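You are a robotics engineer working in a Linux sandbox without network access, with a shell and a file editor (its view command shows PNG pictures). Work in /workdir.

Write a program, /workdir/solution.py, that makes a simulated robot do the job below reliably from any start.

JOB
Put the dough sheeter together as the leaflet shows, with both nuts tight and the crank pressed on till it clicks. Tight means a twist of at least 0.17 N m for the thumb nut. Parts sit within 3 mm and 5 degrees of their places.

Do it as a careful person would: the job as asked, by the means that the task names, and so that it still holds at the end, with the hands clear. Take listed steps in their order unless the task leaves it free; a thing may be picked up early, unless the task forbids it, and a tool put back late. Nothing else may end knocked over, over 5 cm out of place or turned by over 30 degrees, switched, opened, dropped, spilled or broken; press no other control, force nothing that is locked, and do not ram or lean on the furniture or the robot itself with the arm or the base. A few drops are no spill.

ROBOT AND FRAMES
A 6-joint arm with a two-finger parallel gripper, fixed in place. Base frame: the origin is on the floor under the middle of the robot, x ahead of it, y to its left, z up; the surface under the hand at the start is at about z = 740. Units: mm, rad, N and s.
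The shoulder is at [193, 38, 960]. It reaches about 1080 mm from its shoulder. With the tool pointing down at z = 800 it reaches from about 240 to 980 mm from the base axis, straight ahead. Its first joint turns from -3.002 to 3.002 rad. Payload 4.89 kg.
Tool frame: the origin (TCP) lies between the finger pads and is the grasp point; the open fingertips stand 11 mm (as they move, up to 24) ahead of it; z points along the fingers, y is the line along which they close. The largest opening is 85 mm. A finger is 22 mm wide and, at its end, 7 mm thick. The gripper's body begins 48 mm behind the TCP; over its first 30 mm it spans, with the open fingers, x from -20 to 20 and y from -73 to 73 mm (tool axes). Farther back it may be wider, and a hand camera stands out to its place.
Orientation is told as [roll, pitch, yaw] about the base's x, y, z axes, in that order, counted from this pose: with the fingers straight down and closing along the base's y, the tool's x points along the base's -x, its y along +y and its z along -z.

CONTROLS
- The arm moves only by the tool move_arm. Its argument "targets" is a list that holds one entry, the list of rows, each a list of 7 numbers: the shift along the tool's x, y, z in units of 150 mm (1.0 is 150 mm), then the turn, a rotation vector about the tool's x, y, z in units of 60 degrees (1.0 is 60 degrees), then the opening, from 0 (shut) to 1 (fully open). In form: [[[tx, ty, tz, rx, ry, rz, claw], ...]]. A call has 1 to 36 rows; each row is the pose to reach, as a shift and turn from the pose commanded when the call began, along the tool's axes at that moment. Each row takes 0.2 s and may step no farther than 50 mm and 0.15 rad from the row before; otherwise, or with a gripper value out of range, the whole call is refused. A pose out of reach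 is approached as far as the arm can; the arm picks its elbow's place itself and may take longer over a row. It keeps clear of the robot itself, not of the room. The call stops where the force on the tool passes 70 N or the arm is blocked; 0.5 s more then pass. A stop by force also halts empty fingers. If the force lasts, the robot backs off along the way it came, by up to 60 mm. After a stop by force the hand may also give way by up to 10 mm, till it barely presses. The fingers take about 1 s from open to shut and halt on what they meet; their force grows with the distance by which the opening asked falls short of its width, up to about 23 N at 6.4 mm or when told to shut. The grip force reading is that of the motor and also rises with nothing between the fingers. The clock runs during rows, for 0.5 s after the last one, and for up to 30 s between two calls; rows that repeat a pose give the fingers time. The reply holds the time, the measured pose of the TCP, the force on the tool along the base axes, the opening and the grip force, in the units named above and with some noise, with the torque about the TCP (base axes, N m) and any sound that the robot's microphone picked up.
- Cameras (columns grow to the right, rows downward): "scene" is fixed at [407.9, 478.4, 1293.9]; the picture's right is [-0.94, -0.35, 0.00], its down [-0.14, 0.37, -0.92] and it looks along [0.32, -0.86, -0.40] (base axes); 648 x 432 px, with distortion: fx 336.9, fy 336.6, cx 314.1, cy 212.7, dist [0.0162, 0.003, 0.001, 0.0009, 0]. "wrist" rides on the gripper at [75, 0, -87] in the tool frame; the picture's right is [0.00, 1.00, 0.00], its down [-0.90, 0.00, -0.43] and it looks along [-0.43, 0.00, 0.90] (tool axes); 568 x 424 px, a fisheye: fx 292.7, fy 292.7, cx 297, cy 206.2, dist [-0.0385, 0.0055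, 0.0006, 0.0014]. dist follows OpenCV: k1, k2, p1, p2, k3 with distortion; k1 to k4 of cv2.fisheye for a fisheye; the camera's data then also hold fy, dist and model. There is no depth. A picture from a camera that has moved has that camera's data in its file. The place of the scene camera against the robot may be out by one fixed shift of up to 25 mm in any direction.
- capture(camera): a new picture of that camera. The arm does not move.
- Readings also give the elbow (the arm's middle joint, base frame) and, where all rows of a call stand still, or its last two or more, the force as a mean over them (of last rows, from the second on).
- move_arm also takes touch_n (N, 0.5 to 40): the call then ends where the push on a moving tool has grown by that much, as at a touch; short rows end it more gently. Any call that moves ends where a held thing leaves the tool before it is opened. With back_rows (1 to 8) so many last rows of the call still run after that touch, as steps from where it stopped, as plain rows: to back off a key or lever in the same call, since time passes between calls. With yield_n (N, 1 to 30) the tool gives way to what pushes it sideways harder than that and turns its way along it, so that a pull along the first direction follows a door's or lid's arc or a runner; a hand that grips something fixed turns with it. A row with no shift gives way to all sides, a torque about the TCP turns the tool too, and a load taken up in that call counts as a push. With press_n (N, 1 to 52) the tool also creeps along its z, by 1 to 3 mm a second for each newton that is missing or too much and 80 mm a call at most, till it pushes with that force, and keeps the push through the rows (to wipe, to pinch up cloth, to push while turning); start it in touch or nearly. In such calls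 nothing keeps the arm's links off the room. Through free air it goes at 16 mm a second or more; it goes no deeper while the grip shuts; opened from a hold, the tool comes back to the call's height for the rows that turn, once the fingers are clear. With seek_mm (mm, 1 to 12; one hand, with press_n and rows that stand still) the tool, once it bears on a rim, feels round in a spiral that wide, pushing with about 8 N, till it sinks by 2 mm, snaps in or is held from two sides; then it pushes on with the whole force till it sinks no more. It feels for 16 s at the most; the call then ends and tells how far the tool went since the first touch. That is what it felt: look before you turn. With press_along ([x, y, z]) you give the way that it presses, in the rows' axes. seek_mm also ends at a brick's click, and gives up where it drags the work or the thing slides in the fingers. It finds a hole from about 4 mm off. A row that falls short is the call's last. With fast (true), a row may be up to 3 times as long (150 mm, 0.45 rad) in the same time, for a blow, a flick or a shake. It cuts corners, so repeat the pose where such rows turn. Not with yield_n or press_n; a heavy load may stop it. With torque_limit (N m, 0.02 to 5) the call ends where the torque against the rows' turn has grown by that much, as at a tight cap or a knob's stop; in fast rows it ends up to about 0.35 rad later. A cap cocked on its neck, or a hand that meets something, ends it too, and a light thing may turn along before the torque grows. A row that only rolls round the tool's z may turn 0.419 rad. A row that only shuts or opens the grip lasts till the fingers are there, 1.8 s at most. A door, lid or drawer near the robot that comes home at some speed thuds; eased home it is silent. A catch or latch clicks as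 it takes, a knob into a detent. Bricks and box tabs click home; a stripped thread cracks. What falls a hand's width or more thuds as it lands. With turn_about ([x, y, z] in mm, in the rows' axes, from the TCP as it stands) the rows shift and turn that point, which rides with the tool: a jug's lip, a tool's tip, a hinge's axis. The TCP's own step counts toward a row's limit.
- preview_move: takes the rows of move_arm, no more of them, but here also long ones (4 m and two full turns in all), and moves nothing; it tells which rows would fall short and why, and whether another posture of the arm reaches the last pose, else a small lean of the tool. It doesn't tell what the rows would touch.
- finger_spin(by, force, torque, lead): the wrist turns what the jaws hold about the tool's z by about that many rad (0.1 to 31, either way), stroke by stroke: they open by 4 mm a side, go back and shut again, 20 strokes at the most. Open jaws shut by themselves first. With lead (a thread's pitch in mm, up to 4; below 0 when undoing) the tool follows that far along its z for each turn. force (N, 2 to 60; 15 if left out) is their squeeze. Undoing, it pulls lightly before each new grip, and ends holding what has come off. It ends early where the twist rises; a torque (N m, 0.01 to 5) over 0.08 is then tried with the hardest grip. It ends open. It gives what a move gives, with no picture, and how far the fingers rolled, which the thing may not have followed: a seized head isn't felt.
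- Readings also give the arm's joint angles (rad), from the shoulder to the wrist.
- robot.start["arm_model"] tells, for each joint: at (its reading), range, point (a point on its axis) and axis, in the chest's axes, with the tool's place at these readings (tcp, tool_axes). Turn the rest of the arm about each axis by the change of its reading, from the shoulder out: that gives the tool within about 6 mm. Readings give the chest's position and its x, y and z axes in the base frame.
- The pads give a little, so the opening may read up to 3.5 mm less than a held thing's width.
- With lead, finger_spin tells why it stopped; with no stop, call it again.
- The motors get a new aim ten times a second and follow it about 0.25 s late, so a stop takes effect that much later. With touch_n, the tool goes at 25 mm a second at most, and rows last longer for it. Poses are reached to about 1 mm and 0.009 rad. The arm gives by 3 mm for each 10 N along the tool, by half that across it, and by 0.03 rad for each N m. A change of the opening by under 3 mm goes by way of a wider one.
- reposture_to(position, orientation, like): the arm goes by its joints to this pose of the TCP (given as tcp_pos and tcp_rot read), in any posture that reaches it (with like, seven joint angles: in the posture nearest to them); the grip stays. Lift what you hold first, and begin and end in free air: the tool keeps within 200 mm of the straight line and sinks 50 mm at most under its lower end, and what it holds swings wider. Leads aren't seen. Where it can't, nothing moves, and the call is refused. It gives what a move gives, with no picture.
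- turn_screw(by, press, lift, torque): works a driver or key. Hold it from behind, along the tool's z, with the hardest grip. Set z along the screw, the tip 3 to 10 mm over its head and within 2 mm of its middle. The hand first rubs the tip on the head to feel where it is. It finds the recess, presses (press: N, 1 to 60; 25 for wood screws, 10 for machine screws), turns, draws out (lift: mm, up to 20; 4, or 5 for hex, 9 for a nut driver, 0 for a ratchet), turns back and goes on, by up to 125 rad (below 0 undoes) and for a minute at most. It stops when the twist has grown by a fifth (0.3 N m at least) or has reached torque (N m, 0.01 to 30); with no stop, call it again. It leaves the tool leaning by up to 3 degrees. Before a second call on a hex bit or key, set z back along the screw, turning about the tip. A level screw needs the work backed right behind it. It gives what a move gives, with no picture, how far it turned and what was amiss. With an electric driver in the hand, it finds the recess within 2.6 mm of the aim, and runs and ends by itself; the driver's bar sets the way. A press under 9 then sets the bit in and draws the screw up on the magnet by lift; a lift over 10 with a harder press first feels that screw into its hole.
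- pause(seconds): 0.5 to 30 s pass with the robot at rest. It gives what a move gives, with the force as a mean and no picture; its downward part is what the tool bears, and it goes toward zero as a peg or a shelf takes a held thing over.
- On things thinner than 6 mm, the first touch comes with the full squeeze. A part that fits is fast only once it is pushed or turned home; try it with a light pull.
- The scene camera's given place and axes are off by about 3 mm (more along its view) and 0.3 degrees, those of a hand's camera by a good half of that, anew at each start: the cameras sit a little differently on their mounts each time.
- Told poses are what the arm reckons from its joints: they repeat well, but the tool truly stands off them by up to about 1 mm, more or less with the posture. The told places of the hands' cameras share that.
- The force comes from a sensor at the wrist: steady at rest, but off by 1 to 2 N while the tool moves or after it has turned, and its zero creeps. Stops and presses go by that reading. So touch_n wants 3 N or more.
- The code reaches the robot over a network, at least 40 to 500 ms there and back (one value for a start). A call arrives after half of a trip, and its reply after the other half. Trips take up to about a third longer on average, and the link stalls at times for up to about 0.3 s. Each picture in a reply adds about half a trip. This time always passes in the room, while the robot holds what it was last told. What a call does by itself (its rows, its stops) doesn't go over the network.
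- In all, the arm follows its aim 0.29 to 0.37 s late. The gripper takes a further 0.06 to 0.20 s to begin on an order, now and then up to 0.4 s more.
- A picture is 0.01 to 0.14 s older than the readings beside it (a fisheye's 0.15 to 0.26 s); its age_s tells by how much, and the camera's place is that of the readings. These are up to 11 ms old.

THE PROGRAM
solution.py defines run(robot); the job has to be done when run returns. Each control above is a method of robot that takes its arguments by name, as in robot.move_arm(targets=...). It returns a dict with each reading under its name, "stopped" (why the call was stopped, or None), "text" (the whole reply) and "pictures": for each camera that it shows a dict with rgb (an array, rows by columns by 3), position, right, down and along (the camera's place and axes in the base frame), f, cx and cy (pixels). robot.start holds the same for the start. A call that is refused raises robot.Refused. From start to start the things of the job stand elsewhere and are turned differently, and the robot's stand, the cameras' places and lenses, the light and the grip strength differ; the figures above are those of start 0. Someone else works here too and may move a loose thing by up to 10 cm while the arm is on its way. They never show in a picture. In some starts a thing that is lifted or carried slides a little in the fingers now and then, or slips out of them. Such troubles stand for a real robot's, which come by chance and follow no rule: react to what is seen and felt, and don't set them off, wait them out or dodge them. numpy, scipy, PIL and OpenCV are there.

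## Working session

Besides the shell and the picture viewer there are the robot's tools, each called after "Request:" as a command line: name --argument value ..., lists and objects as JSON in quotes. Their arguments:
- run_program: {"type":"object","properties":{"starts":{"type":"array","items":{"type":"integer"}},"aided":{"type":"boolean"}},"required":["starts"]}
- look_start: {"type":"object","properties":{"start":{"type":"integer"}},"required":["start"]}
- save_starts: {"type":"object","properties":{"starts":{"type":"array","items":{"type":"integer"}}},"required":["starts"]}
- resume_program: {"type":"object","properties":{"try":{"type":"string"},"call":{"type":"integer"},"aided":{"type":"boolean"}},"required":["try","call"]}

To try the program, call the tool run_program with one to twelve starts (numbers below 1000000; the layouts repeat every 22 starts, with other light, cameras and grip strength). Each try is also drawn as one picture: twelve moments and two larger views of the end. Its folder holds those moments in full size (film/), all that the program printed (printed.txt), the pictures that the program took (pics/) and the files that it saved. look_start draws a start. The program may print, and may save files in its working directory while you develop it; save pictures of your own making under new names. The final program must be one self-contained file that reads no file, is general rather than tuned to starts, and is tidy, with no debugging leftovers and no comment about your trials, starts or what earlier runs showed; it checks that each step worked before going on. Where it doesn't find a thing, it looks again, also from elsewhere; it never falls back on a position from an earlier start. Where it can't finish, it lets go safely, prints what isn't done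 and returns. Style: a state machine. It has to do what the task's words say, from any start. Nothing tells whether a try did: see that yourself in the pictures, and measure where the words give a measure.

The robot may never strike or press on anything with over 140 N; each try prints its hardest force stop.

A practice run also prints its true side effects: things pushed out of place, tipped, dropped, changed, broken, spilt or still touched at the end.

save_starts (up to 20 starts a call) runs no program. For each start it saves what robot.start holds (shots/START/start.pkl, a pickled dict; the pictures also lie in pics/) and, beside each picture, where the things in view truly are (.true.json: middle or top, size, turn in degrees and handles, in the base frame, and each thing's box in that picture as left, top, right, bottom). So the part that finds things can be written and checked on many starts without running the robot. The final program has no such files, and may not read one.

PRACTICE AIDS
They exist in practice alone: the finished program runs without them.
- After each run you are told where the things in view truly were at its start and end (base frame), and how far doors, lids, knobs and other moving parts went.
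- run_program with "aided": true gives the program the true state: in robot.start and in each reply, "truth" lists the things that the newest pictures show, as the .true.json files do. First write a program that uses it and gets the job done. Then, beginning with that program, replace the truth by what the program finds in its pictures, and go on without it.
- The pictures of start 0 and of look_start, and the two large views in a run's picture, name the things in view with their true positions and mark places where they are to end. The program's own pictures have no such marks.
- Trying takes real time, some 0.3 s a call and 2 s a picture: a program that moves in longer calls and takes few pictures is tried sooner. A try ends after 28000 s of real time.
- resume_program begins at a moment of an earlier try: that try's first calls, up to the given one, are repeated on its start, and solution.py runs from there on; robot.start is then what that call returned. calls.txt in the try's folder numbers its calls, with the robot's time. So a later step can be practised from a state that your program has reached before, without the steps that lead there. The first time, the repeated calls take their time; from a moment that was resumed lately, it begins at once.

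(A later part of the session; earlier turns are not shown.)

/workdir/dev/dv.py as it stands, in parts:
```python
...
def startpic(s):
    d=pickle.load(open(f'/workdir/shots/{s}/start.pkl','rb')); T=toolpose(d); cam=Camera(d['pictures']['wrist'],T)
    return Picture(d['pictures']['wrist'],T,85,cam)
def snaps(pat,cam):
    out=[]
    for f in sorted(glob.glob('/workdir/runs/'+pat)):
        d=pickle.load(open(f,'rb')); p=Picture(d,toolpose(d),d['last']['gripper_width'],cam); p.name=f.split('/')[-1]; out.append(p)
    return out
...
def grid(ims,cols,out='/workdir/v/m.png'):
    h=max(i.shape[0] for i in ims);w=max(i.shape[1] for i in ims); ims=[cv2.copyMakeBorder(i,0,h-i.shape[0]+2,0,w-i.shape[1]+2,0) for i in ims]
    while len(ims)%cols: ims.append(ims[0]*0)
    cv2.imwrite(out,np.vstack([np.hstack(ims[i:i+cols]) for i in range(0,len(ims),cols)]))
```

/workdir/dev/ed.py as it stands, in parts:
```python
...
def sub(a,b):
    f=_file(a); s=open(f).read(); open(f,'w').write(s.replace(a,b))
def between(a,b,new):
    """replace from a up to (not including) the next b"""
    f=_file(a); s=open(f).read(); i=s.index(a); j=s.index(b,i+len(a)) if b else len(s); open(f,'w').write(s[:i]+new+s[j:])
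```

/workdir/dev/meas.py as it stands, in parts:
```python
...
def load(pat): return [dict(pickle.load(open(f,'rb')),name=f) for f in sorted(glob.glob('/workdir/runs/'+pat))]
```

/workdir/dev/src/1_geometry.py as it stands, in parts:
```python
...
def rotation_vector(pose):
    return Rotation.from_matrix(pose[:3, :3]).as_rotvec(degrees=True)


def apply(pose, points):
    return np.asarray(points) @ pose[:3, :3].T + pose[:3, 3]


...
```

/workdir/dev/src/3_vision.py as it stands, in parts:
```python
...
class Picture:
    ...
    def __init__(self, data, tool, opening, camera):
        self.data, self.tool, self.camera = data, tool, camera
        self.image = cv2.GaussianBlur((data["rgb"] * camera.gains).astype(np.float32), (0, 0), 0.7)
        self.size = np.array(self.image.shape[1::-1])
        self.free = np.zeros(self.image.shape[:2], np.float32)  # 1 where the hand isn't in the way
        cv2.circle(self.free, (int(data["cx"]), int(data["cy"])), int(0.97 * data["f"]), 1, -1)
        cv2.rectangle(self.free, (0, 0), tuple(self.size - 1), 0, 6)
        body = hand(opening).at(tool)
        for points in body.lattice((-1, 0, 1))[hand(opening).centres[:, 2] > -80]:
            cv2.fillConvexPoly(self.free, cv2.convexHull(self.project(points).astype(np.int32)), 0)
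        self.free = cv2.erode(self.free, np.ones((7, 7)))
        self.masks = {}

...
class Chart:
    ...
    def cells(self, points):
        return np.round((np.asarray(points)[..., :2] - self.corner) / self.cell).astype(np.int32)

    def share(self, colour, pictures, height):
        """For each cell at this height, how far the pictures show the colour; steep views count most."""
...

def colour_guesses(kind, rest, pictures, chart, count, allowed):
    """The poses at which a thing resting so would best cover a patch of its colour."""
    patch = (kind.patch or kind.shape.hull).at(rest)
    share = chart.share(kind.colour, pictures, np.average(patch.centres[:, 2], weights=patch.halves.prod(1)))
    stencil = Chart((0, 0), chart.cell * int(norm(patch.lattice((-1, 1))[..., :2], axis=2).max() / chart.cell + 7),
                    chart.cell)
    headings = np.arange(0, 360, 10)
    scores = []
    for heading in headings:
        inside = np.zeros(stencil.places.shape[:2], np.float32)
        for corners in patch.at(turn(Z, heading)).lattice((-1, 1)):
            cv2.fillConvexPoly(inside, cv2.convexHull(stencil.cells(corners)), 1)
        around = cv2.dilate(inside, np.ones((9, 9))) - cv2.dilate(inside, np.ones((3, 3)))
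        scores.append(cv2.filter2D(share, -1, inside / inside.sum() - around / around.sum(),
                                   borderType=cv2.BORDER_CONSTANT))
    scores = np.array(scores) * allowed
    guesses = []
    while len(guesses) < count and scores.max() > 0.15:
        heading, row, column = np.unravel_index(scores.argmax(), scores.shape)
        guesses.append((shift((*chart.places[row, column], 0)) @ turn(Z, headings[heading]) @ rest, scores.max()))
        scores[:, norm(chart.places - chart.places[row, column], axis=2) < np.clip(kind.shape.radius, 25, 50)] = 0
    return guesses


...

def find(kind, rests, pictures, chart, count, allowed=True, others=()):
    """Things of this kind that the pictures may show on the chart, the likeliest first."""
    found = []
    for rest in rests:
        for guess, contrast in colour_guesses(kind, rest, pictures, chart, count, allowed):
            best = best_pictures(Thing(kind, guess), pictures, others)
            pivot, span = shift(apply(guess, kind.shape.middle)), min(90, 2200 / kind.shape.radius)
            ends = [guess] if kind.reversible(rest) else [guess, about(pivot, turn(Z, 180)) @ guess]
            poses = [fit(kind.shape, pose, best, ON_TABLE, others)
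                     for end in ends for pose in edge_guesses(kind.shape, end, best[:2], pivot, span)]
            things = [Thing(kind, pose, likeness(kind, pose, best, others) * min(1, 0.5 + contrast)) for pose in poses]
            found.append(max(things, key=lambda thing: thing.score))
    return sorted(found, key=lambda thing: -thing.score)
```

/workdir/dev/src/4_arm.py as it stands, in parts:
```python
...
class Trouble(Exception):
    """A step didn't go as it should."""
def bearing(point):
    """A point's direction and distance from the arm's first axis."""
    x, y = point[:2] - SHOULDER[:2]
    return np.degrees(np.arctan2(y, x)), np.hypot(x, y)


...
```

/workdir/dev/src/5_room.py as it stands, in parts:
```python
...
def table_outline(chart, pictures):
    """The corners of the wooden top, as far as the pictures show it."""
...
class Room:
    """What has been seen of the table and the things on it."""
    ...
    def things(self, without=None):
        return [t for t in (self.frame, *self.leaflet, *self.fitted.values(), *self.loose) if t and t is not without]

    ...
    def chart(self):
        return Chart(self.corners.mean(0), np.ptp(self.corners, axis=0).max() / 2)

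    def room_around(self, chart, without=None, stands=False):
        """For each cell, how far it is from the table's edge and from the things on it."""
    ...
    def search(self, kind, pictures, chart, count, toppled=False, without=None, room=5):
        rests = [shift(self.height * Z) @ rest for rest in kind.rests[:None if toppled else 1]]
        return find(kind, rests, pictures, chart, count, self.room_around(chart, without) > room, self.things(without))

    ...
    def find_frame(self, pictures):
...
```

```bash
cd /workdir/dev; cat src/4_arm.py src/5_room.py
```

```text
# ---------------------------------------------------------------------------------------- the arm

SHOULDER = np.array([60.0, 0.0, 960.0])  # where the first two axes cross
UPPER_ARM, FOREARM, SIDE_STEP, WRIST_STEP, WRIST_TO_TCP = 425, 392, 134, 100, 242
WIDEST = 85.0
DOWN = turn(Y, 180)  # the tool at roll, pitch and yaw 0


class Trouble(Exception):
    """A step didn't go as it should."""


def bearing(point):
    """A point's direction and distance from the arm's first axis."""
    x, y = point[:2] - SHOULDER[:2]
    return np.degrees(np.arctan2(y, x)), np.hypot(x, y)


def at_bearing(direction, distance, height):
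    return apply(turn(Z, direction), (distance, 0, height)) + SHOULDER * (1, 1, 0)


def lean(tool):
    """How far the fingers point away from straight down."""
    return np.degrees(np.arccos(np.clip(-tool[2, 2], -1, 1)))


def yaw_and_lean(tool):
    """The tool's turn about the vertical, counted on from the way the arm points, and the turn that is left."""
    _, _, z, w = Rotation.from_matrix((tool @ DOWN)[:3, :3]).as_quat()
    direction, distance = bearing(origin(tool))
    heading = direction - np.degrees(np.arcsin(min(1, SIDE_STEP / distance)))
    yaw = heading + wrap(np.degrees(2 * np.arctan2(z, w)) - heading)
    return np.r_[yaw, rotation_vector(turn(Z, -yaw) @ tool @ DOWN)]


def arm_links(tool):
    """The wrist and the forearm at this pose of the tool, or None if the arm doesn't reach it."""
    wrist = origin(tool) - WRIST_TO_TCP * tool[:3, 2]
    direction, distance = bearing(wrist)
    if distance < 260:
        return None
    ahead, left = turn(Z, direction - np.degrees(np.arcsin(SIDE_STEP / distance)))[:3, :2].T
    out = np.cross(tool[:3, 2], left)
    if norm(out) < 0.3:
        return None
    out /= norm(out)
    knuckle = wrist - WRIST_STEP * out - SIDE_STEP * left
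    span = knuckle - SHOULDER
    if norm(span) > UPPER_ARM + FOREARM - 4 or out @ tool[:3, 0] > np.cos(np.radians(14)):
        return None
    bend = np.arccos((UPPER_ARM ** 2 + span @ span - FOREARM ** 2) / (2 * UPPER_ARM * norm(span)))
    rise = np.arctan2(span[2], span @ ahead) + bend
    to_elbow = (SHOULDER + UPPER_ARM * (np.cos(rise) * ahead + np.sin(rise) * Z) - knuckle) / FOREARM
    axes = [np.c_[along, left, np.cross(along, left)] for along in (out, out, to_elbow)]
    return Boxes(np.array([wrist, wrist - 80 * out, knuckle + 30 * left, knuckle + 200 * to_elbow]),
                 np.array([tool[:3, :3], *axes]), np.array([(46, 46, 70), (85, 46, 46), (46, 95, 46), (200, 50, 50)]))


def within_reach(tool):
    """The pose, drawn in toward the robot as far as is needed to reach it."""
    inward = -apply(turn(Z, bearing(origin(tool))[0]), X)
    poses = (shift(inward * way) @ tool for way in range(0, 300, 4))
    return next((pose for pose in poses if arm_links(pose)), tool)


def straight(start, goal, step=30.0):
    """The poses on the straight way to the goal."""
    distance, angle = apart(start, goal)
    way, spin = origin(goal) - origin(start), rotation_vector(inverse(start) @ goal)
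    shares = np.linspace(0, 1, 2 + int(max(distance / step, angle / 7)))[1:]
    return [shift(share * way) @ start @ turn(spin, share) for share in shares]


def swing(start, goal):
    """The poses on a way round the robot that starts and ends gently and never winds the wrist up."""
    first, last = (np.r_[bearing(origin(pose)), pose[2, 3], yaw_and_lean(pose)] for pose in (start, goal))
    change = last - first
    distance = norm([np.radians(change[0]) * max(first[1], last[1]), *change[1:3]])
    count = 1 + int(max(distance / 38, norm(change[3:]) / 7))
    speeds = np.convolve(np.ones(count), np.ones(3))
    places = first + np.outer(np.cumsum(speeds) / speeds.sum(), change)
    return [within_reach(shift(at_bearing(*p[:3])) @ turn(Z, p[3]) @ turn(p[4:], 1) @ DOWN) for p in places]


class Arm:
    """The robot's controls, in terms of poses in the base frame."""

    def __init__(self, robot):
        self.robot = robot
        self.reply = robot.start
        self.opening = WIDEST
        self.camera = Camera(robot.start["pictures"]["wrist"], self.tool)

    @property
    def tool(self):
        tool = shift(self.reply["tcp_pos"])
        tool[:3, :3] = Rotation.from_euler("xyz", self.reply["tcp_rot"]).as_matrix()
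        return tool @ DOWN

    @property
    def width(self):
        return self.reply["gripper_width"]

    @property
    def force(self):
        return np.array(self.reply["wrist_force"])

    def call(self, control, **arguments):
        """Uses a control that moves the robot; tells why it stopped, if it did."""
        try:
            self.reply = getattr(self.robot, control)(**arguments)
        except self.robot.Refused as refusal:
            raise Trouble(f"{control} was refused: {refusal}") from refusal
        return self.reply["stopped"]

    def follow(self, poses, **options):
        """Runs through the poses; tells why it stopped short, if it did."""
        poses = list(poses)
        while poses:
            from_here = inverse(self.tool)
            rows = []
            while poses and len(rows) < 36 and (not rows or norm(rows[-1][3:6]) < 2.7):
                pose = from_here @ poses.pop(0)
                rows.append([*origin(pose) / 150, *rotation_vector(pose) / 60, self.opening / WIDEST])
            if self.call("move_arm", targets=[np.array(rows).tolist()], **options):
                break
        return self.reply["stopped"]

    def go(self, poses):
        """Runs through poses in free air and comes to rest."""
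        steps = [pose for a, b in zip([self.tool, *poses], poses) for pose in straight(a, b, 45)]
        if self.follow(steps + steps[-1:]):
            raise Trouble(self.reply["stopped"])

    def move(self, goal, step=25.0):
        self.go(straight(self.tool, goal, step))

    def settle(self, goal):
        """Moves to a pose near by, and corrects what the arm is off."""
        for _ in range(4):
            distance, angle = apart(self.tool, goal)
            if distance < 0.2 and angle < 0.12:
                return
            self.move(goal)

    def feel(self, goal, force, step):
        """Moves straight on until something pushes back; tells whether something did."""
        return bool(self.follow(straight(self.tool, goal, step), touch_n=force))

    def set_opening(self, opening):
        self.opening = min(opening, WIDEST)
        self.follow([self.tool] * 3)

    def picture(self):
        return Picture(self.robot.capture(camera="wrist")["pictures"]["wrist"], self.tool, self.width, self.camera)


# --------------------------------------------------------------------------------------- the room

SEARCH_ORDER = [DRIVE_ROLLER, PLAIN_ROLLER, FEED_TABLE, TAKE_OFF_TABLE, FINGER_GUARD, FLOUR_PAN, CAP_BAR,
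                GAP_BLOCK, TOP_BLOCK, BED_BLOCK, CRANK, THUMB_NUT]  # large things first: small ones fit into them
SEEN = 0.42  # the likeness from which a thing counts as seen


def table_outline(chart, pictures):
    """The corners of the wooden top, as far as the pictures show it."""
    wood = (chart.share("wood", pictures, TABLE_TOP) > 0.6).astype(np.uint8)
    wood = cv2.morphologyEx(wood, cv2.MORPH_OPEN, np.ones((7, 7)))
    patches = cv2.findContours(wood, cv2.RETR_EXTERNAL, cv2.CHAIN_APPROX_SIMPLE)[0]
    if not patches:
        raise Trouble("the table isn't in view")
    return cv2.boxPoints(cv2.minAreaRect(max(patches, key=cv2.contourArea))) * chart.cell + chart.corner


class Room:
    """What has been seen of the table and the things on it."""

    def __init__(self):
        self.height = TABLE_TOP
        self.corners = None
        self.frame = None
        self.leaflet = []
        self.loose = []
        self.fitted = {}  # step: thing
        self.stands = {}  # kind: boxes

    def things(self, without=None):
        return [t for t in (self.frame, *self.leaflet, *self.fitted.values(), *self.loose) if t and t is not without]

    def seat(self, step):
        return self.frame.pose @ step.seat

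    def obstacles(self, without=None, floor=0.0):
        table = Boxes.between((-1500, 1500, -1500, 1500, 0, self.height + floor))
        return Boxes.joined([table, *self.stands.values(), *(thing.hull for thing in self.things(without))])

    def tallest_loose(self):
        return max([apply(t.pose, t.kind.shape.corners)[:, 2].max() - self.height for t in self.loose], default=0)

    def chart(self):
        return Chart(self.corners.mean(0), np.ptp(self.corners, axis=0).max() / 2)

    def room_around(self, chart, without=None, stands=False):
        """For each cell, how far it is from the table's edge and from the things on it."""
        free = np.zeros(chart.places.shape[:2], np.uint8)
        cv2.fillConvexPoly(free, chart.cells(self.corners), 1)
        for boxes in [thing.hull for thing in self.things(without)] + [b for k, b in self.stands.items()
                                                                       if stands or k is LEAFLET]:
            for corners in boxes.lattice((-1, 1)):
                cv2.fillConvexPoly(free, cv2.convexHull(chart.cells(corners)), 0)
        return cv2.distanceTransform(free, cv2.DIST_L2, 3).clip(0, 999) * chart.cell

    def free_spot(self, thing):
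        """A point of the table in easy reach with room for the thing and the hand."""
        chart = self.chart()
        room = np.minimum(self.room_around(chart, thing, stands=True), thing.kind.shape.radius + 85)
        strain = np.maximum(abs(norm(chart.places - SHOULDER[:2], axis=2) - 650) - 130, 0)
        worth = room - strain - 0.04 * norm(chart.places - thing.middle[:2], axis=2)
        return np.r_[chart.places[np.unravel_index(worth.argmax(), worth.shape)], self.height]

    def search(self, kind, pictures, chart, count, toppled=False, without=None, room=5):
        rests = [shift(self.height * Z) @ rest for rest in kind.rests[:None if toppled else 1]]
        return find(kind, rests, pictures, chart, count, self.room_around(chart, without) > room, self.things(without))

    def note_stand(self, thing):
        if thing.kind.stand and not thing.handled:
            self.stands[thing.kind] = thing.kind.stand.hull.at(thing.pose)

    def find_frame(self, pictures):
        self.corners = table_outline(Chart(SHOULDER, 1500, cell=5), pictures)
        frames = self.search(FRAME, pictures, self.chart(), 4, without=self.frame, room=60)
        if not frames or frames[0].score < SEEN:
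            raise Trouble("the frame isn't in view")
        self.frame = frames[0]
        if not self.leaflet:
            self.leaflet = [t for t in self.search(LEAFLET, pictures, self.chart(), 3, room=50)[:1] if t.score > 0.2]
            for leaflet in self.leaflet:
                self.note_stand(leaflet)

    def find_loose(self, wanted, pictures, handled):
        """Looks all over the table for so many things of each kind; the handled kinds may have toppled."""
        self.loose = []
        for kind in sorted(SEARCH_ORDER, key=lambda kind: kind in handled):
            count = wanted.count(kind)
            found = self.search(kind, pictures, self.chart(), count + 2, kind in handled) if count else []
            for thing in found:
                twins = [other for other in self.loose if other.kind is kind]
                if thing.score > 0.8 * SEEN and len(twins) < count \
                        and all(norm(thing.middle - twin.middle) > 22 for twin in twins):
                    thing.handled = kind in handled
                    self.loose.append(thing)
                    self.note_stand(thing)

    def find_again(self, thing, pictures):
        """Looks for a thing round the place where it was; tells whether it is there."""
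        kind, others = thing.kind, self.things(thing)
        pose = fit(kind.shape, thing.pose, pictures, ON_TABLE, others)
        found = self.search(kind, pictures, Chart(thing.middle, 130 + kind.shape.radius), 2, thing.handled, thing)
        poses = [pose] + [guess.pose for guess in found if guess.score > 0.8 * SEEN]
        scores = [likeness(kind, pose, pictures, others) for pose in poses]
        if max(scores) > SEEN:
            thing.pose, thing.score = poses[np.argmax(scores)], max(scores)
            self.note_stand(thing)
        return max(scores) > SEEN

    def refresh(self, picture, centre, without=None):
        """Follows those loose things near the centre that the picture shows to have been moved."""
        for thing in self.loose:
            others = self.things(thing)
            if thing is not without and norm(thing.middle - centre) < 170 + thing.kind.shape.radius \
                    and picture.shows(apply(thing.pose, thing.kind.shape.corners), others).mean() > 0.7 \
                    and likeness(thing.kind, thing.pose, [picture], others) < 0.6 * thing.score:
                self.find_again(thing, [picture])
```

```bash
cd /workdir/dev; cat src/6_planner.py; cat dv.py ed.py t2.py
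```

```text
# --------------------------------------------------------------------------------------- planning

BACK_OFF = 45  # how far from a grip the hand stands before and after it


def clearance(tool, opening, obstacles, load=None):
    """The least gap between the obstacles and the hand, the arm and the load (in the tool's axes)."""
    links = arm_links(tool)
    if not links:
        return -np.inf
    return Boxes.joined([links, *(boxes.at(tool) for boxes in (hand(opening), load) if boxes)]).gap(obstacles)


def route(start, goal, opening, obstacles, load):
    """A way up, over and down to the goal, no higher than is needed to pass over everything."""
    lowest = max(start[2, 3], goal[2, 3])
    for height in np.arange(lowest, max(lowest, TABLE_TOP + 360) + 1, 20):
        up, over = (within_reach(shift((height - pose[2, 3]) * Z) @ pose) for pose in (start, goal))
        across = swing(up, over)
        if all(clearance(pose, opening, obstacles, load) > 16 for pose in [up, *across]):
            break
    return [*straight(start, up), *across, *straight(over, goal)]


@dataclass
class Hold:
    """The hand on a part at one place."""
    cost: float
    tool: np.ndarray
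    part: np.ndarray
    opening: float  # of the fingers, as they come or go
    fall: float = 0.0  # how far short of that place the hand has to stop


def cheapest(options):
    return min(filter(None, options), key=lambda option: option.cost, default=None)


def hold_at(grip, poses, obstacles, steepest=70, plays=(16, 9, 5), most_fall=0.0):
    """The best way to have this grip on a part that is at any one of the poses, or None."""
    def strain(tool):
        return lean(tool) / 20 + abs(yaw_and_lean(tool)[0] - bearing(origin(tool))[0]) / 200

    def gap(tool, opening):
        yield clearance(tool, grip.width, obstacles)
        for way in (0, BACK_OFF / 2, BACK_OFF):
            yield clearance(tool @ shift(-way * Z), opening, obstacles)
        yield clearance(shift(20 * Z) @ tool, grip.width, obstacles)
        yield clearance(within_reach(shift(90 * Z) @ tool @ shift(-BACK_OFF * Z)), opening, obstacles)

    best = None
    ways = [(strain(pose @ grip.tool), pose) for pose in poses if lean(pose @ grip.tool) <= steepest]
    for (cost, pose), fall, play in itertools.product(sorted(ways, key=lambda way: way[0]),
                                                      np.arange(0, most_fall + 0.1), plays):
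        cost += fall / 4 + 8 / play
        if best and cost >= best.cost:
            continue
        tool = shift(fall * Z) @ pose @ grip.tool
        if all(each > 1.2 for each in gap(tool, grip.width + play)):
            best = Hold(cost, tool, pose, grip.width + play, fall)
    return best


def hold_in_seat(kind, grip, seat, obstacles):
    steepest = 6 if kind is THUMB_NUT else 62 if kind in (CRANK, DRIVE_ROLLER) else 47
    return hold_at(grip, [seat @ way for way in kind.alike], obstacles, steepest, (9, 5), kind.fall)


@dataclass
class Plan:
    cost: float
    grip: Grip
    pick: Hold
    put: Hold
    final: bool  # whether the part goes to its seat, or to the table for a new grip


def plan_moves(thing, seat, room):
    """The first pick and put on the cheapest way to the seat, with new grips on the table if need be."""
    kind, obstacles = thing.kind, room.obstacles(thing)
    picks = {grip: hold_at(grip, [thing.pose @ way for way in kind.alike], obstacles) for grip in kind.grips}
    picks = {grip: pick for grip, pick in picks.items() if pick}
    puts = {grip: hold_in_seat(kind, grip, seat, obstacles) for grip in picks}
    direct = cheapest(Plan(grip.cost + picks[grip].cost + put.cost, grip, picks[grip], put, True)
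                      for grip, put in puts.items() if put)
    if direct or not picks:
        return direct

    spot = shift(room.free_spot(thing))
    rests = [shift(-apply(rest, kind.shape.middle) * (1, 1, 0)) @ rest for rest in kind.rests[bool(kind.stand):]]
    stops = [{grip: hold_at(grip, [spot @ heading @ rest], obstacles, 62, (16,)) for grip in kind.grips}
             for rest in rests for heading in turns(Z, 45)]
    puts = {grip: hold_in_seat(kind, grip, seat, obstacles) for grip in kind.grips}
    to_go = {grip: grip.cost + put.cost for grip, put in puts.items() if put}
    for _ in range(3):
        options = []
        for holds in stops:
            onward = [hold.cost + to_go[grip] for grip, hold in holds.items() if hold and grip in to_go]
            options += [(grip, hold, grip.cost + hold.cost + min(onward)) for grip, hold in holds.items()
                        if hold and onward]
        relay = cheapest(Plan(picks[grip].cost + cost, grip, picks[grip], put, False)
                         for grip, put, cost in options if grip in picks)
        if relay:
            return relay
        for grip, _, cost in options:
            to_go[grip] = min(cost, to_go.get(grip, np.inf))
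    return None


def viewpoint(target, yaw, slant, distance, tilt, camera):
    """The tool's pose that puts the camera so far from the target and so many degrees off the vertical."""
    eye = target + apply(turn(Z, yaw) @ turn(Y, -slant), distance * Z)
    return shift(eye) @ turn(Z, yaw) @ turn(Y, -tilt) @ DOWN @ shift(-origin(camera.mount))


"""offline helpers: loads the sources into this module"""
import glob,pickle,json,time,sys,os
exec(compile(''.join(open(f).read() for f in sorted(glob.glob('/workdir/dev/src/[1-8]*.py'))),'core','exec'))
np.set_printoptions(suppress=True,precision=2,linewidth=170)
def toolpose(d):
    T=shift(d['tcp_pos']); T[:3,:3]=Rotation.from_euler('xyz',d['tcp_rot']).as_matrix()@np.diag([-1.,1,-1]); return T
def startpic(s):
    d=pickle.load(open(f'/workdir/shots/{s}/start.pkl','rb')); T=toolpose(d); cam=Camera(d['pictures']['wrist'],T)
    return Picture(d['pictures']['wrist'],T,85,cam)
def snaps(pat,cam):
    out=[]
    for f in sorted(glob.glob('/workdir/runs/'+pat)):
        d=pickle.load(open(f,'rb')); p=Picture(d,toolpose(d),d['last']['gripper_width'],cam); p.name=f.split('/')[-1]; out.append(p)
    return out
KINDS={s.kind.name:s.kind for s in STEPS}
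def truth(s):
    T={}
    for c in ['scene','wrist']:
        for t in json.load(open(f'/workdir/shots/{s%22}/pics/000_{c}.true.json'))['things']: T[tuple(t['centre'])]=t
    out=[]
    for c,t in T.items():
        k=KINDS[t['name']]; yaw=t['yaw']-{'plain roller':90,'drive roller':100.2}.get(k.name,0)
        out.append(Thing(k,shift(c)@turn(Z,yaw)@shift(-k.shape.middle)))
    return out
def yawof(T): return np.degrees(np.arctan2(T[1,0],T[0,0]))
def overlay(p,things,centre=None,half=100,sc=3,others=(),label='',free=False):
    c=p.project(things[0].middle) if centre is None else np.array(centre)
    o=np.round(c)-[half,half*.75]
    im=np.clip(p.data['rgb']*p.camera.gains*(1-.35*(1-p.free[...,None])*[0,1,0] if free else 1),0,255)[:,:,::-1].astype(np.uint8)
    im=cv2.warpAffine(im,np.array([[sc,0,-o[0]*sc],[0,sc,-o[1]*sc]],float),(int(2*half*sc),int(1.5*half*sc)),flags=cv2.INTER_CUBIC)
    im=(255*(im/255.)**.8).astype(np.uint8)
    for t in things:
        for u in (p.outline(t.kind.shape,t.pose,[x for x in [*things,*others] if x is not t])[1]-o)*sc: cv2.circle(im,(int(u[0]*16),int(u[1]*16)),10,(255,0,255),-1,cv2.LINE_AA,4)
    im=im[::-1,::-1].copy(); cv2.putText(im,label,(4,14),0,.45,(0,0,0),3); cv2.putText(im,label,(4,14),0,.45,(0,255,255),1); return im
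def grid(ims,cols,out='/workdir/v/m.png'):
    h=max(i.shape[0] for i in ims);w=max(i.shape[1] for i in ims); ims=[cv2.copyMakeBorder(i,0,h-i.shape[0]+2,0,w-i.shape[1]+2,0) for i in ims]
    while len(ims)%cols: ims.append(ims[0]*0)
    cv2.imwrite(out,np.vstack([np.hstack(ims[i:i+cols]) for i in range(0,len(ims),cols)]))
import glob
def _file(a):
    fs=[f for f in glob.glob('/workdir/dev/src/*.py') if a in open(f).read()]
    assert len(fs)==1 and open(fs[0]).read().count(a)==1,('not unique/missing',a[:80],fs); return fs[0]
def sub(a,b):
    f=_file(a); s=open(f).read(); open(f,'w').write(s.replace(a,b))
def between(a,b,new):
    """replace from a up to (not including) the next b"""
    f=_file(a); s=open(f).read(); i=s.index(a); j=s.index(b,i+len(a)) if b else len(s); open(f,'w').write(s[:i]+new+s[j:])
from dv import *
for s in map(int,sys.argv[1:]):
    p0=startpic(s); A=snaps(f'009_start{s}/snap*.pkl',p0.camera); P=A[:8]; T=truth(s); t0=time.time(); m0=p0.camera.mount
    r=Room(); r.find_frame(P)
    r.frame.pose=fit(FRAME.shape,r.frame.pose,A,(9,9,2,.3,.3,3),reaches=(5,4,3,2,2,1.5,1.5),mount_freedom=(2,2,3,.3,.3,.3))
    d=inverse(m0)@p0.camera.mount; r.height=r.frame.pose[2,3]
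    L=inverse(r.frame.pose)@r.leaflet[0].pose
    print('start',s,'frame %.2f'%likeness(FRAME,r.frame.pose,P),origin(r.frame.pose),'mount',origin(d),rotation_vector(d),'leaflet',origin(L)[:2].round(),round(yawof(L)),'%.2f'%r.leaflet[0].score)
    r.find_loose([x.kind for x in STEPS],P,set())
    print('  ',len(r.loose),*['%s %.2f e%.1f|'%(t.kind.name[:4],t.score,min([norm((t.middle-o.middle)[:2]) for o in T if o.kind is t.kind] or [0])) for t in r.loose],round(time.time()-t0),'s')
    pickle.dump(dict(h=r.height,c=r.corners,f=r.frame.pose,l=r.leaflet[0].pose,loose=[(t.kind.name,t.pose) for t in r.loose],mount=p0.camera.mount),open(f'/tmp/room{s}.pkl','wb'))
```

View /workdir/v/leaflet.png

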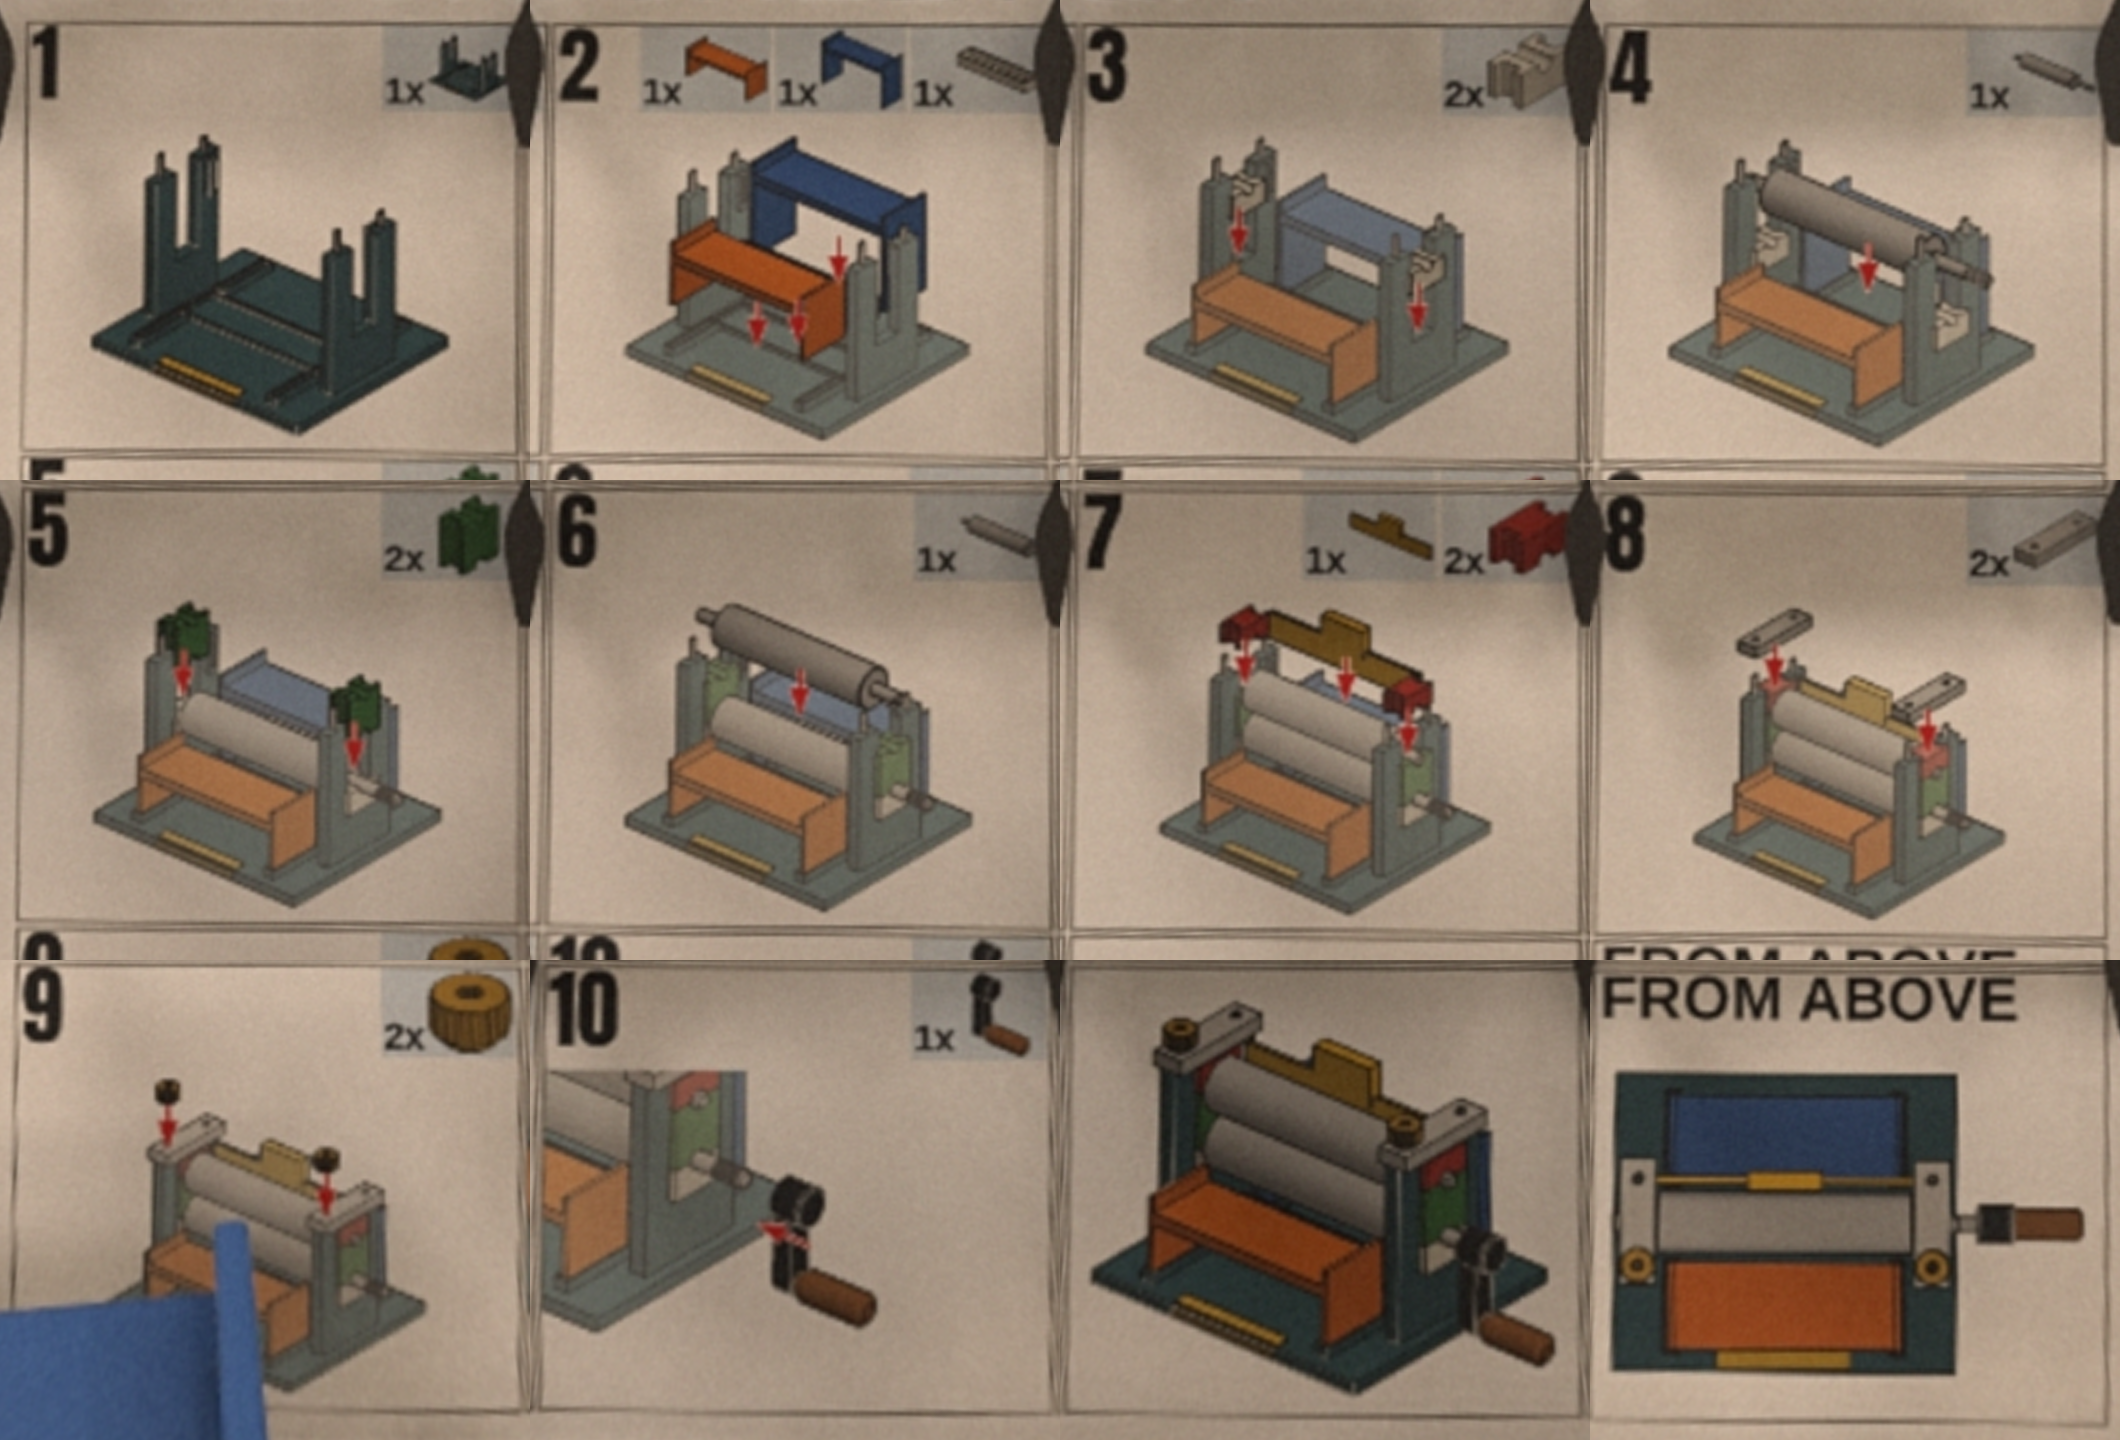

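View /workdir/start0/pics/000_scene.png

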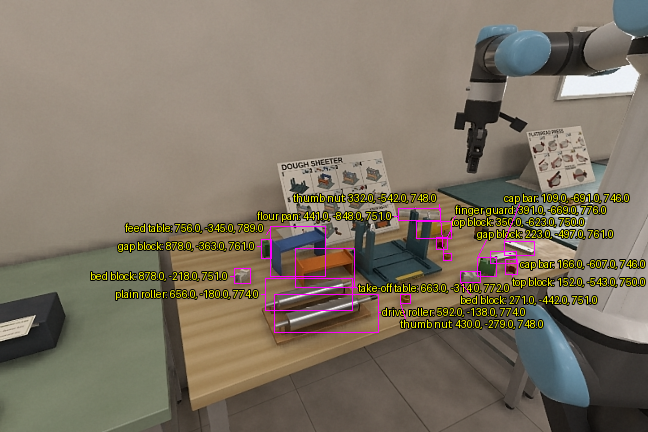

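```bash
cd /workdir/dev; export OMP_NUM_THREADS=1 OPENBLAS_NUM_THREADS=1; cat > t4.py <<'E'
from dv import *
for s in range(24):
    d=pickle.load(open(f'/workdir/shots/{s}/start.pkl','rb')); print(s,d['tcp_pos'],d['tcp_rot'],np.round(bearing(np.array(d['tcp_pos']))),d['pictures']['wrist']['rgb'].shape,d['pictures']['wrist']['f'])
p0=startpic(0); A=snaps('007_start0/snap*fing.pkl',p0.camera)
ims=[]
for p in [p0]+A:
    im=np.clip(p.data['rgb']*p.camera.gains,0,255)[:,:,::-1].astype(np.uint8).copy()
    im=(255*(im/255.)**.6).astype(np.uint8)
    cs=cv2.findContours((p.free>.5).astype(np.uint8),cv2.RETR_LIST,cv2.CHAIN_APPROX_SIMPLE)[0]
    cv2.drawContours(im,cs,-1,(255,0,255),1); ims.append(im)
grid(ims,3)
E
python t4.py
```

```text
0 [323.9, -435.1, 1078.0] [0.0, 0.0, 0.0] [-59. 509.] (424, 568, 3) 292.7
1 [561.0, -213.3, 1001.8] [0.0, 0.0, 0.0] [-23. 545.] (424, 568, 3) 292.7
2 [215.3, -446.7, 1037.4] [0.0, 0.0, 0.0] [-71. 473.] (424, 568, 3) 292.7
3 [61.4, -443.6, 1106.6] [-0.002, 0.0, 0.0] [-90. 444.] (424, 568, 3) 292.7
4 [448.4, -434.3, 1031.0] [-0.002, -0.002, -0.003] [-48. 583.] (424, 568, 3) 292.7
5 [376.6, -314.9, 1006.4] [0.0, 0.0, 0.0] [-45. 447.] (424, 568, 3) 292.7
6 [485.2, -221.9, 1004.3] [0.0, 0.0, 0.0] [-28. 480.] (424, 568, 3) 292.7
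7 [245.0, -368.1, 1103.9] [0.0, 0.0, 0.0] [-63. 412.] (424, 568, 3) 292.7
8 [518.3, -131.6, 1078.2] [0.0, 0.0, 0.0] [-16. 477.] (424, 568, 3) 292.7
9 [215.7, -460.8, 1074.5] [0.0, 0.0, 0.0] [-71. 486.] (424, 568, 3) 292.7
10 [599.4, -166.9, 1004.2] [0.0, 0.0, 0.0] [-17. 565.] (424, 568, 3) 292.7
11 [557.4, -119.5, 1028.8] [0.0, 0.0, 0.0] [-14. 512.] (424, 568, 3) 292.7
12 [164.1, -617.1, 1019.6] [0.0, 0.0, 0.0] [-80. 626.] (424, 568, 3) 292.7
13 [503.7, -191.5, 1108.0] [0.0, 0.0, 0.0] [-23. 483.] (424, 568, 3) 292.7
14 [533.7, -329.2, 1102.2] [0.0, 0.0, 0.0] [-35. 577.] (424, 568, 3) 292.7
15 [512.1, -227.9, 1020.4] [-0.002, 0.0, 0.0] [-27. 506.] (424, 568, 3) 292.7
16 [380.0, -246.8, 1090.1] [-0.002, 0.0, 0.002] [-38. 404.] (424, 568, 3) 292.7
17 [-18.3, -560.0, 1066.4] [0.0, 0.0, 0.0] [-98. 565.] (424, 568, 3) 292.7
18 [-11.6, -560.4, 1065.6] [0.0, 0.0, 0.0] [-97. 565.] (424, 568, 3) 292.7
19 [132.4, -491.7, 1065.4] [0.002, 0.0, 0.0] [-82. 497.] (424, 568, 3) 292.7
20 [644.2, -47.0, 1069.4] [0.0, 0.0, 0.0] [ -5. 586.] (424, 568, 3) 292.7
21 [183.1, -440.1, 1091.0] [-0.001, 0.0, -0.002] [-74. 457.] (424, 568, 3) 292.7
22 [474.5, -186.1, 1068.2] [0.0, 0.0, -0.001] [-24. 454.] (424, 568, 3) 292.7
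23 [552.0, -257.9, 1001.6] [0.0, 0.0, 0.002] [-28. 555.] (424, 568, 3) 292.7
```

View /workdir/v/m.png

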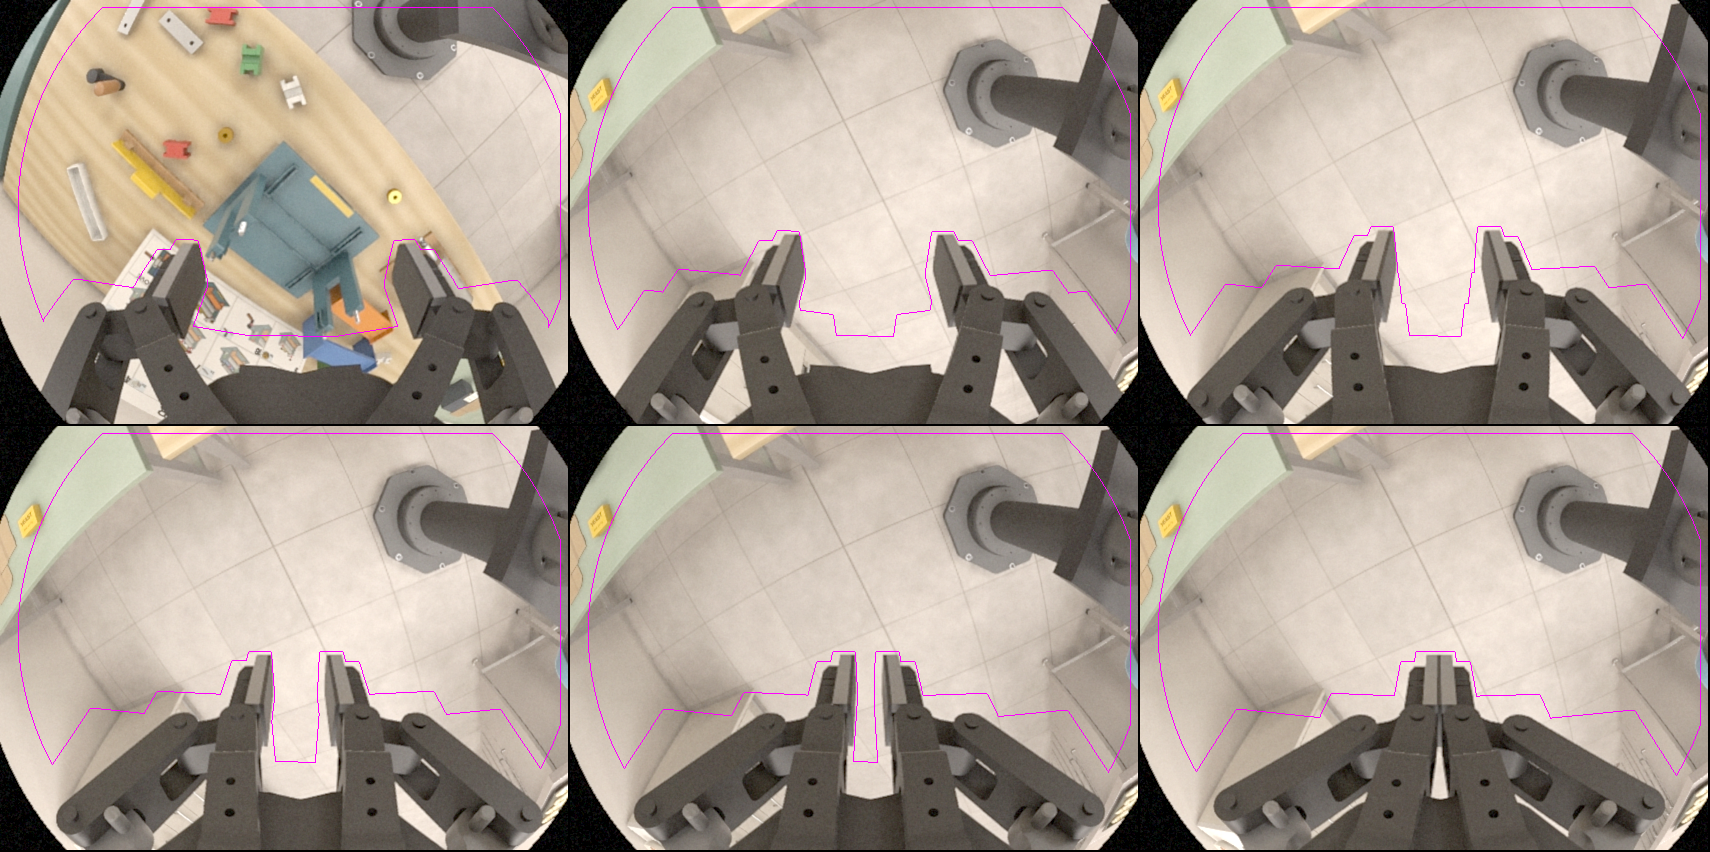

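```bash
cd /workdir/dev; export OMP_NUM_THREADS=1 OPENBLAS_NUM_THREADS=1; python - <<'E'
from ed import *
sub('int(0.97 * data["f"])','int(1.03 * data["f"])')
E
cat > t5.py <<'E'
from dv import *
ims=[]
for s in (4,7,19,12,13,14):
    p0=startpic(s); A=snaps(f'009_start{s}/snap*.pkl',p0.camera); P=A[:8]
    r=Room(); r.find_frame(P); ch=r.chart()
    im=np.dstack([ch.share(c,P,745) for c in ('pale','teal','wood')]); im=(im*255).astype(np.uint8).copy()
    cv2.polylines(im,[ch.cells(r.corners)],True,(0,255,255),1)
    for l in r.leaflet:
        cv2.polylines(im,[ch.cells(apply(l.pose,[(-210,0,0),(210,0,0),(210,0,297),(-210,0,297)]))],True,(255,255,255),1); print(s,l.score)
    ims.append(im)
grid(ims,3)
E
python t5.py
```

```text
4 0.5118627211626838
19 0.3461147640062415
12 0.5976769194109687
13 0.22687125205993652
14 0.6235300488832619
```

View /workdir/v/m.png

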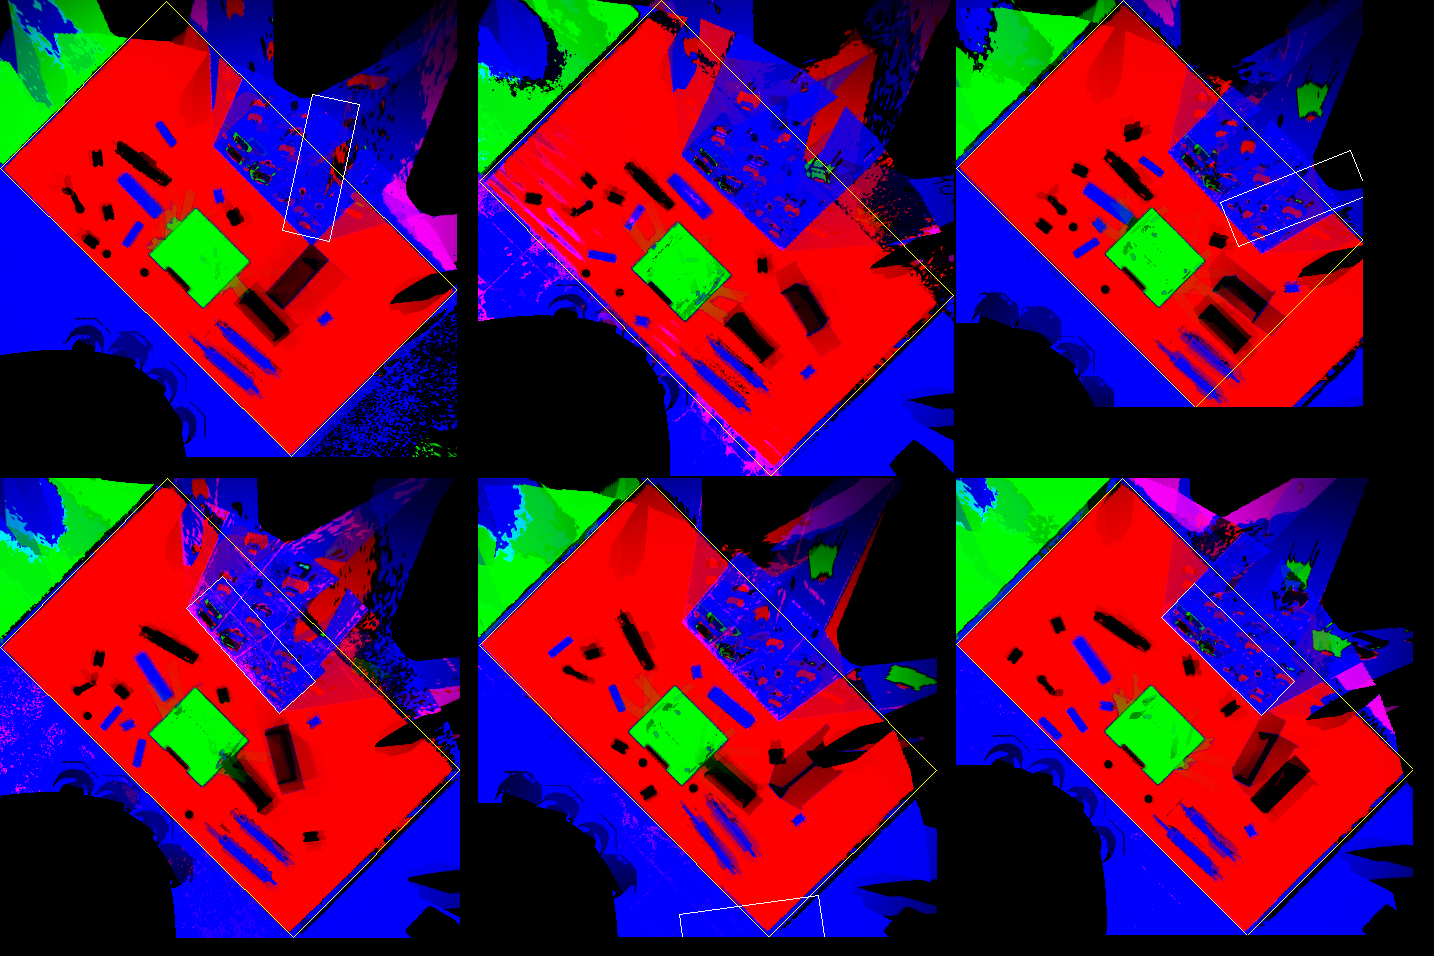

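```bash
cd /workdir/dev; export OMP_NUM_THREADS=1 OPENBLAS_NUM_THREADS=1; python - <<'E'
from ed import *
between('def table_outline','class Room:','''def table_outline(chart, pictures):
    """The corners of the wooden top, as far as the pictures show it."""
    top = (chart.share("wood", pictures, TABLE_TOP) > 0.6).astype(np.uint8)
    for narrowest in (3, 15):
        top = cv2.morphologyEx(top, cv2.MORPH_OPEN, np.ones((narrowest, narrowest)))
        patches = cv2.findContours(top, cv2.RETR_EXTERNAL, cv2.CHAIN_APPROX_SIMPLE)[0]
        if not patches:
            raise Trouble("the table isn't in view")
        largest = max(patches, key=cv2.contourArea)
        top = cv2.fillPoly(np.zeros_like(top), [largest], 1)
    return cv2.boxPoints(cv2.minAreaRect(largest)) * chart.cell + chart.corner


''')
sub('def colour_guesses(kind, rest, pictures, chart, count, allowed):','def colour_guesses(kind, rest, headings, pictures, chart, count, allowed):')
sub('''    headings = np.arange(0, 360, 10)
    scores = []''','''    scores = []''')
sub('def find(kind, rests, pictures, chart, count, allowed=True, others=()):','def find(kind, rests, pictures, chart, count, allowed=True, others=(), headings=range(0, 360, 10)):')
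sub('colour_guesses(kind, rest, pictures, chart, count, allowed):\n            best','colour_guesses(kind, rest, headings, pictures, chart, count, allowed):\n            best')
sub('''    def search(self, kind, pictures, chart, count, toppled=False, without=None, room=5):''','''    def search(self, kind, pictures, chart, count, toppled=False, without=None, room=5, **limits):''')
sub('''        return find(kind, rests, pictures, chart, count, self.room_around(chart, without) > room, self.things(without))''','''        allowed = self.room_around(chart, without) > room
        return find(kind, rests, pictures, chart, count, allowed, self.things(without), **limits)''')
sub('''            self.leaflet = [t for t in self.search(LEAFLET, pictures, self.chart(), 3, room=50)[:1] if t.score > 0.2]
''','''            facing = rotation_vector(self.frame.pose)[2] + np.arange(-8, 9, 2)
            self.leaflet = self.search(LEAFLET, pictures, self.chart(), 1, room=70, headings=facing)
''')
E
python t5.py
```

```text
4 0.6167496767911045
7 0.6284984182274861
19 0.6748050629535568
12 0.582740339894933
13 0.5530576937460487
14 0.7081603323259662
```

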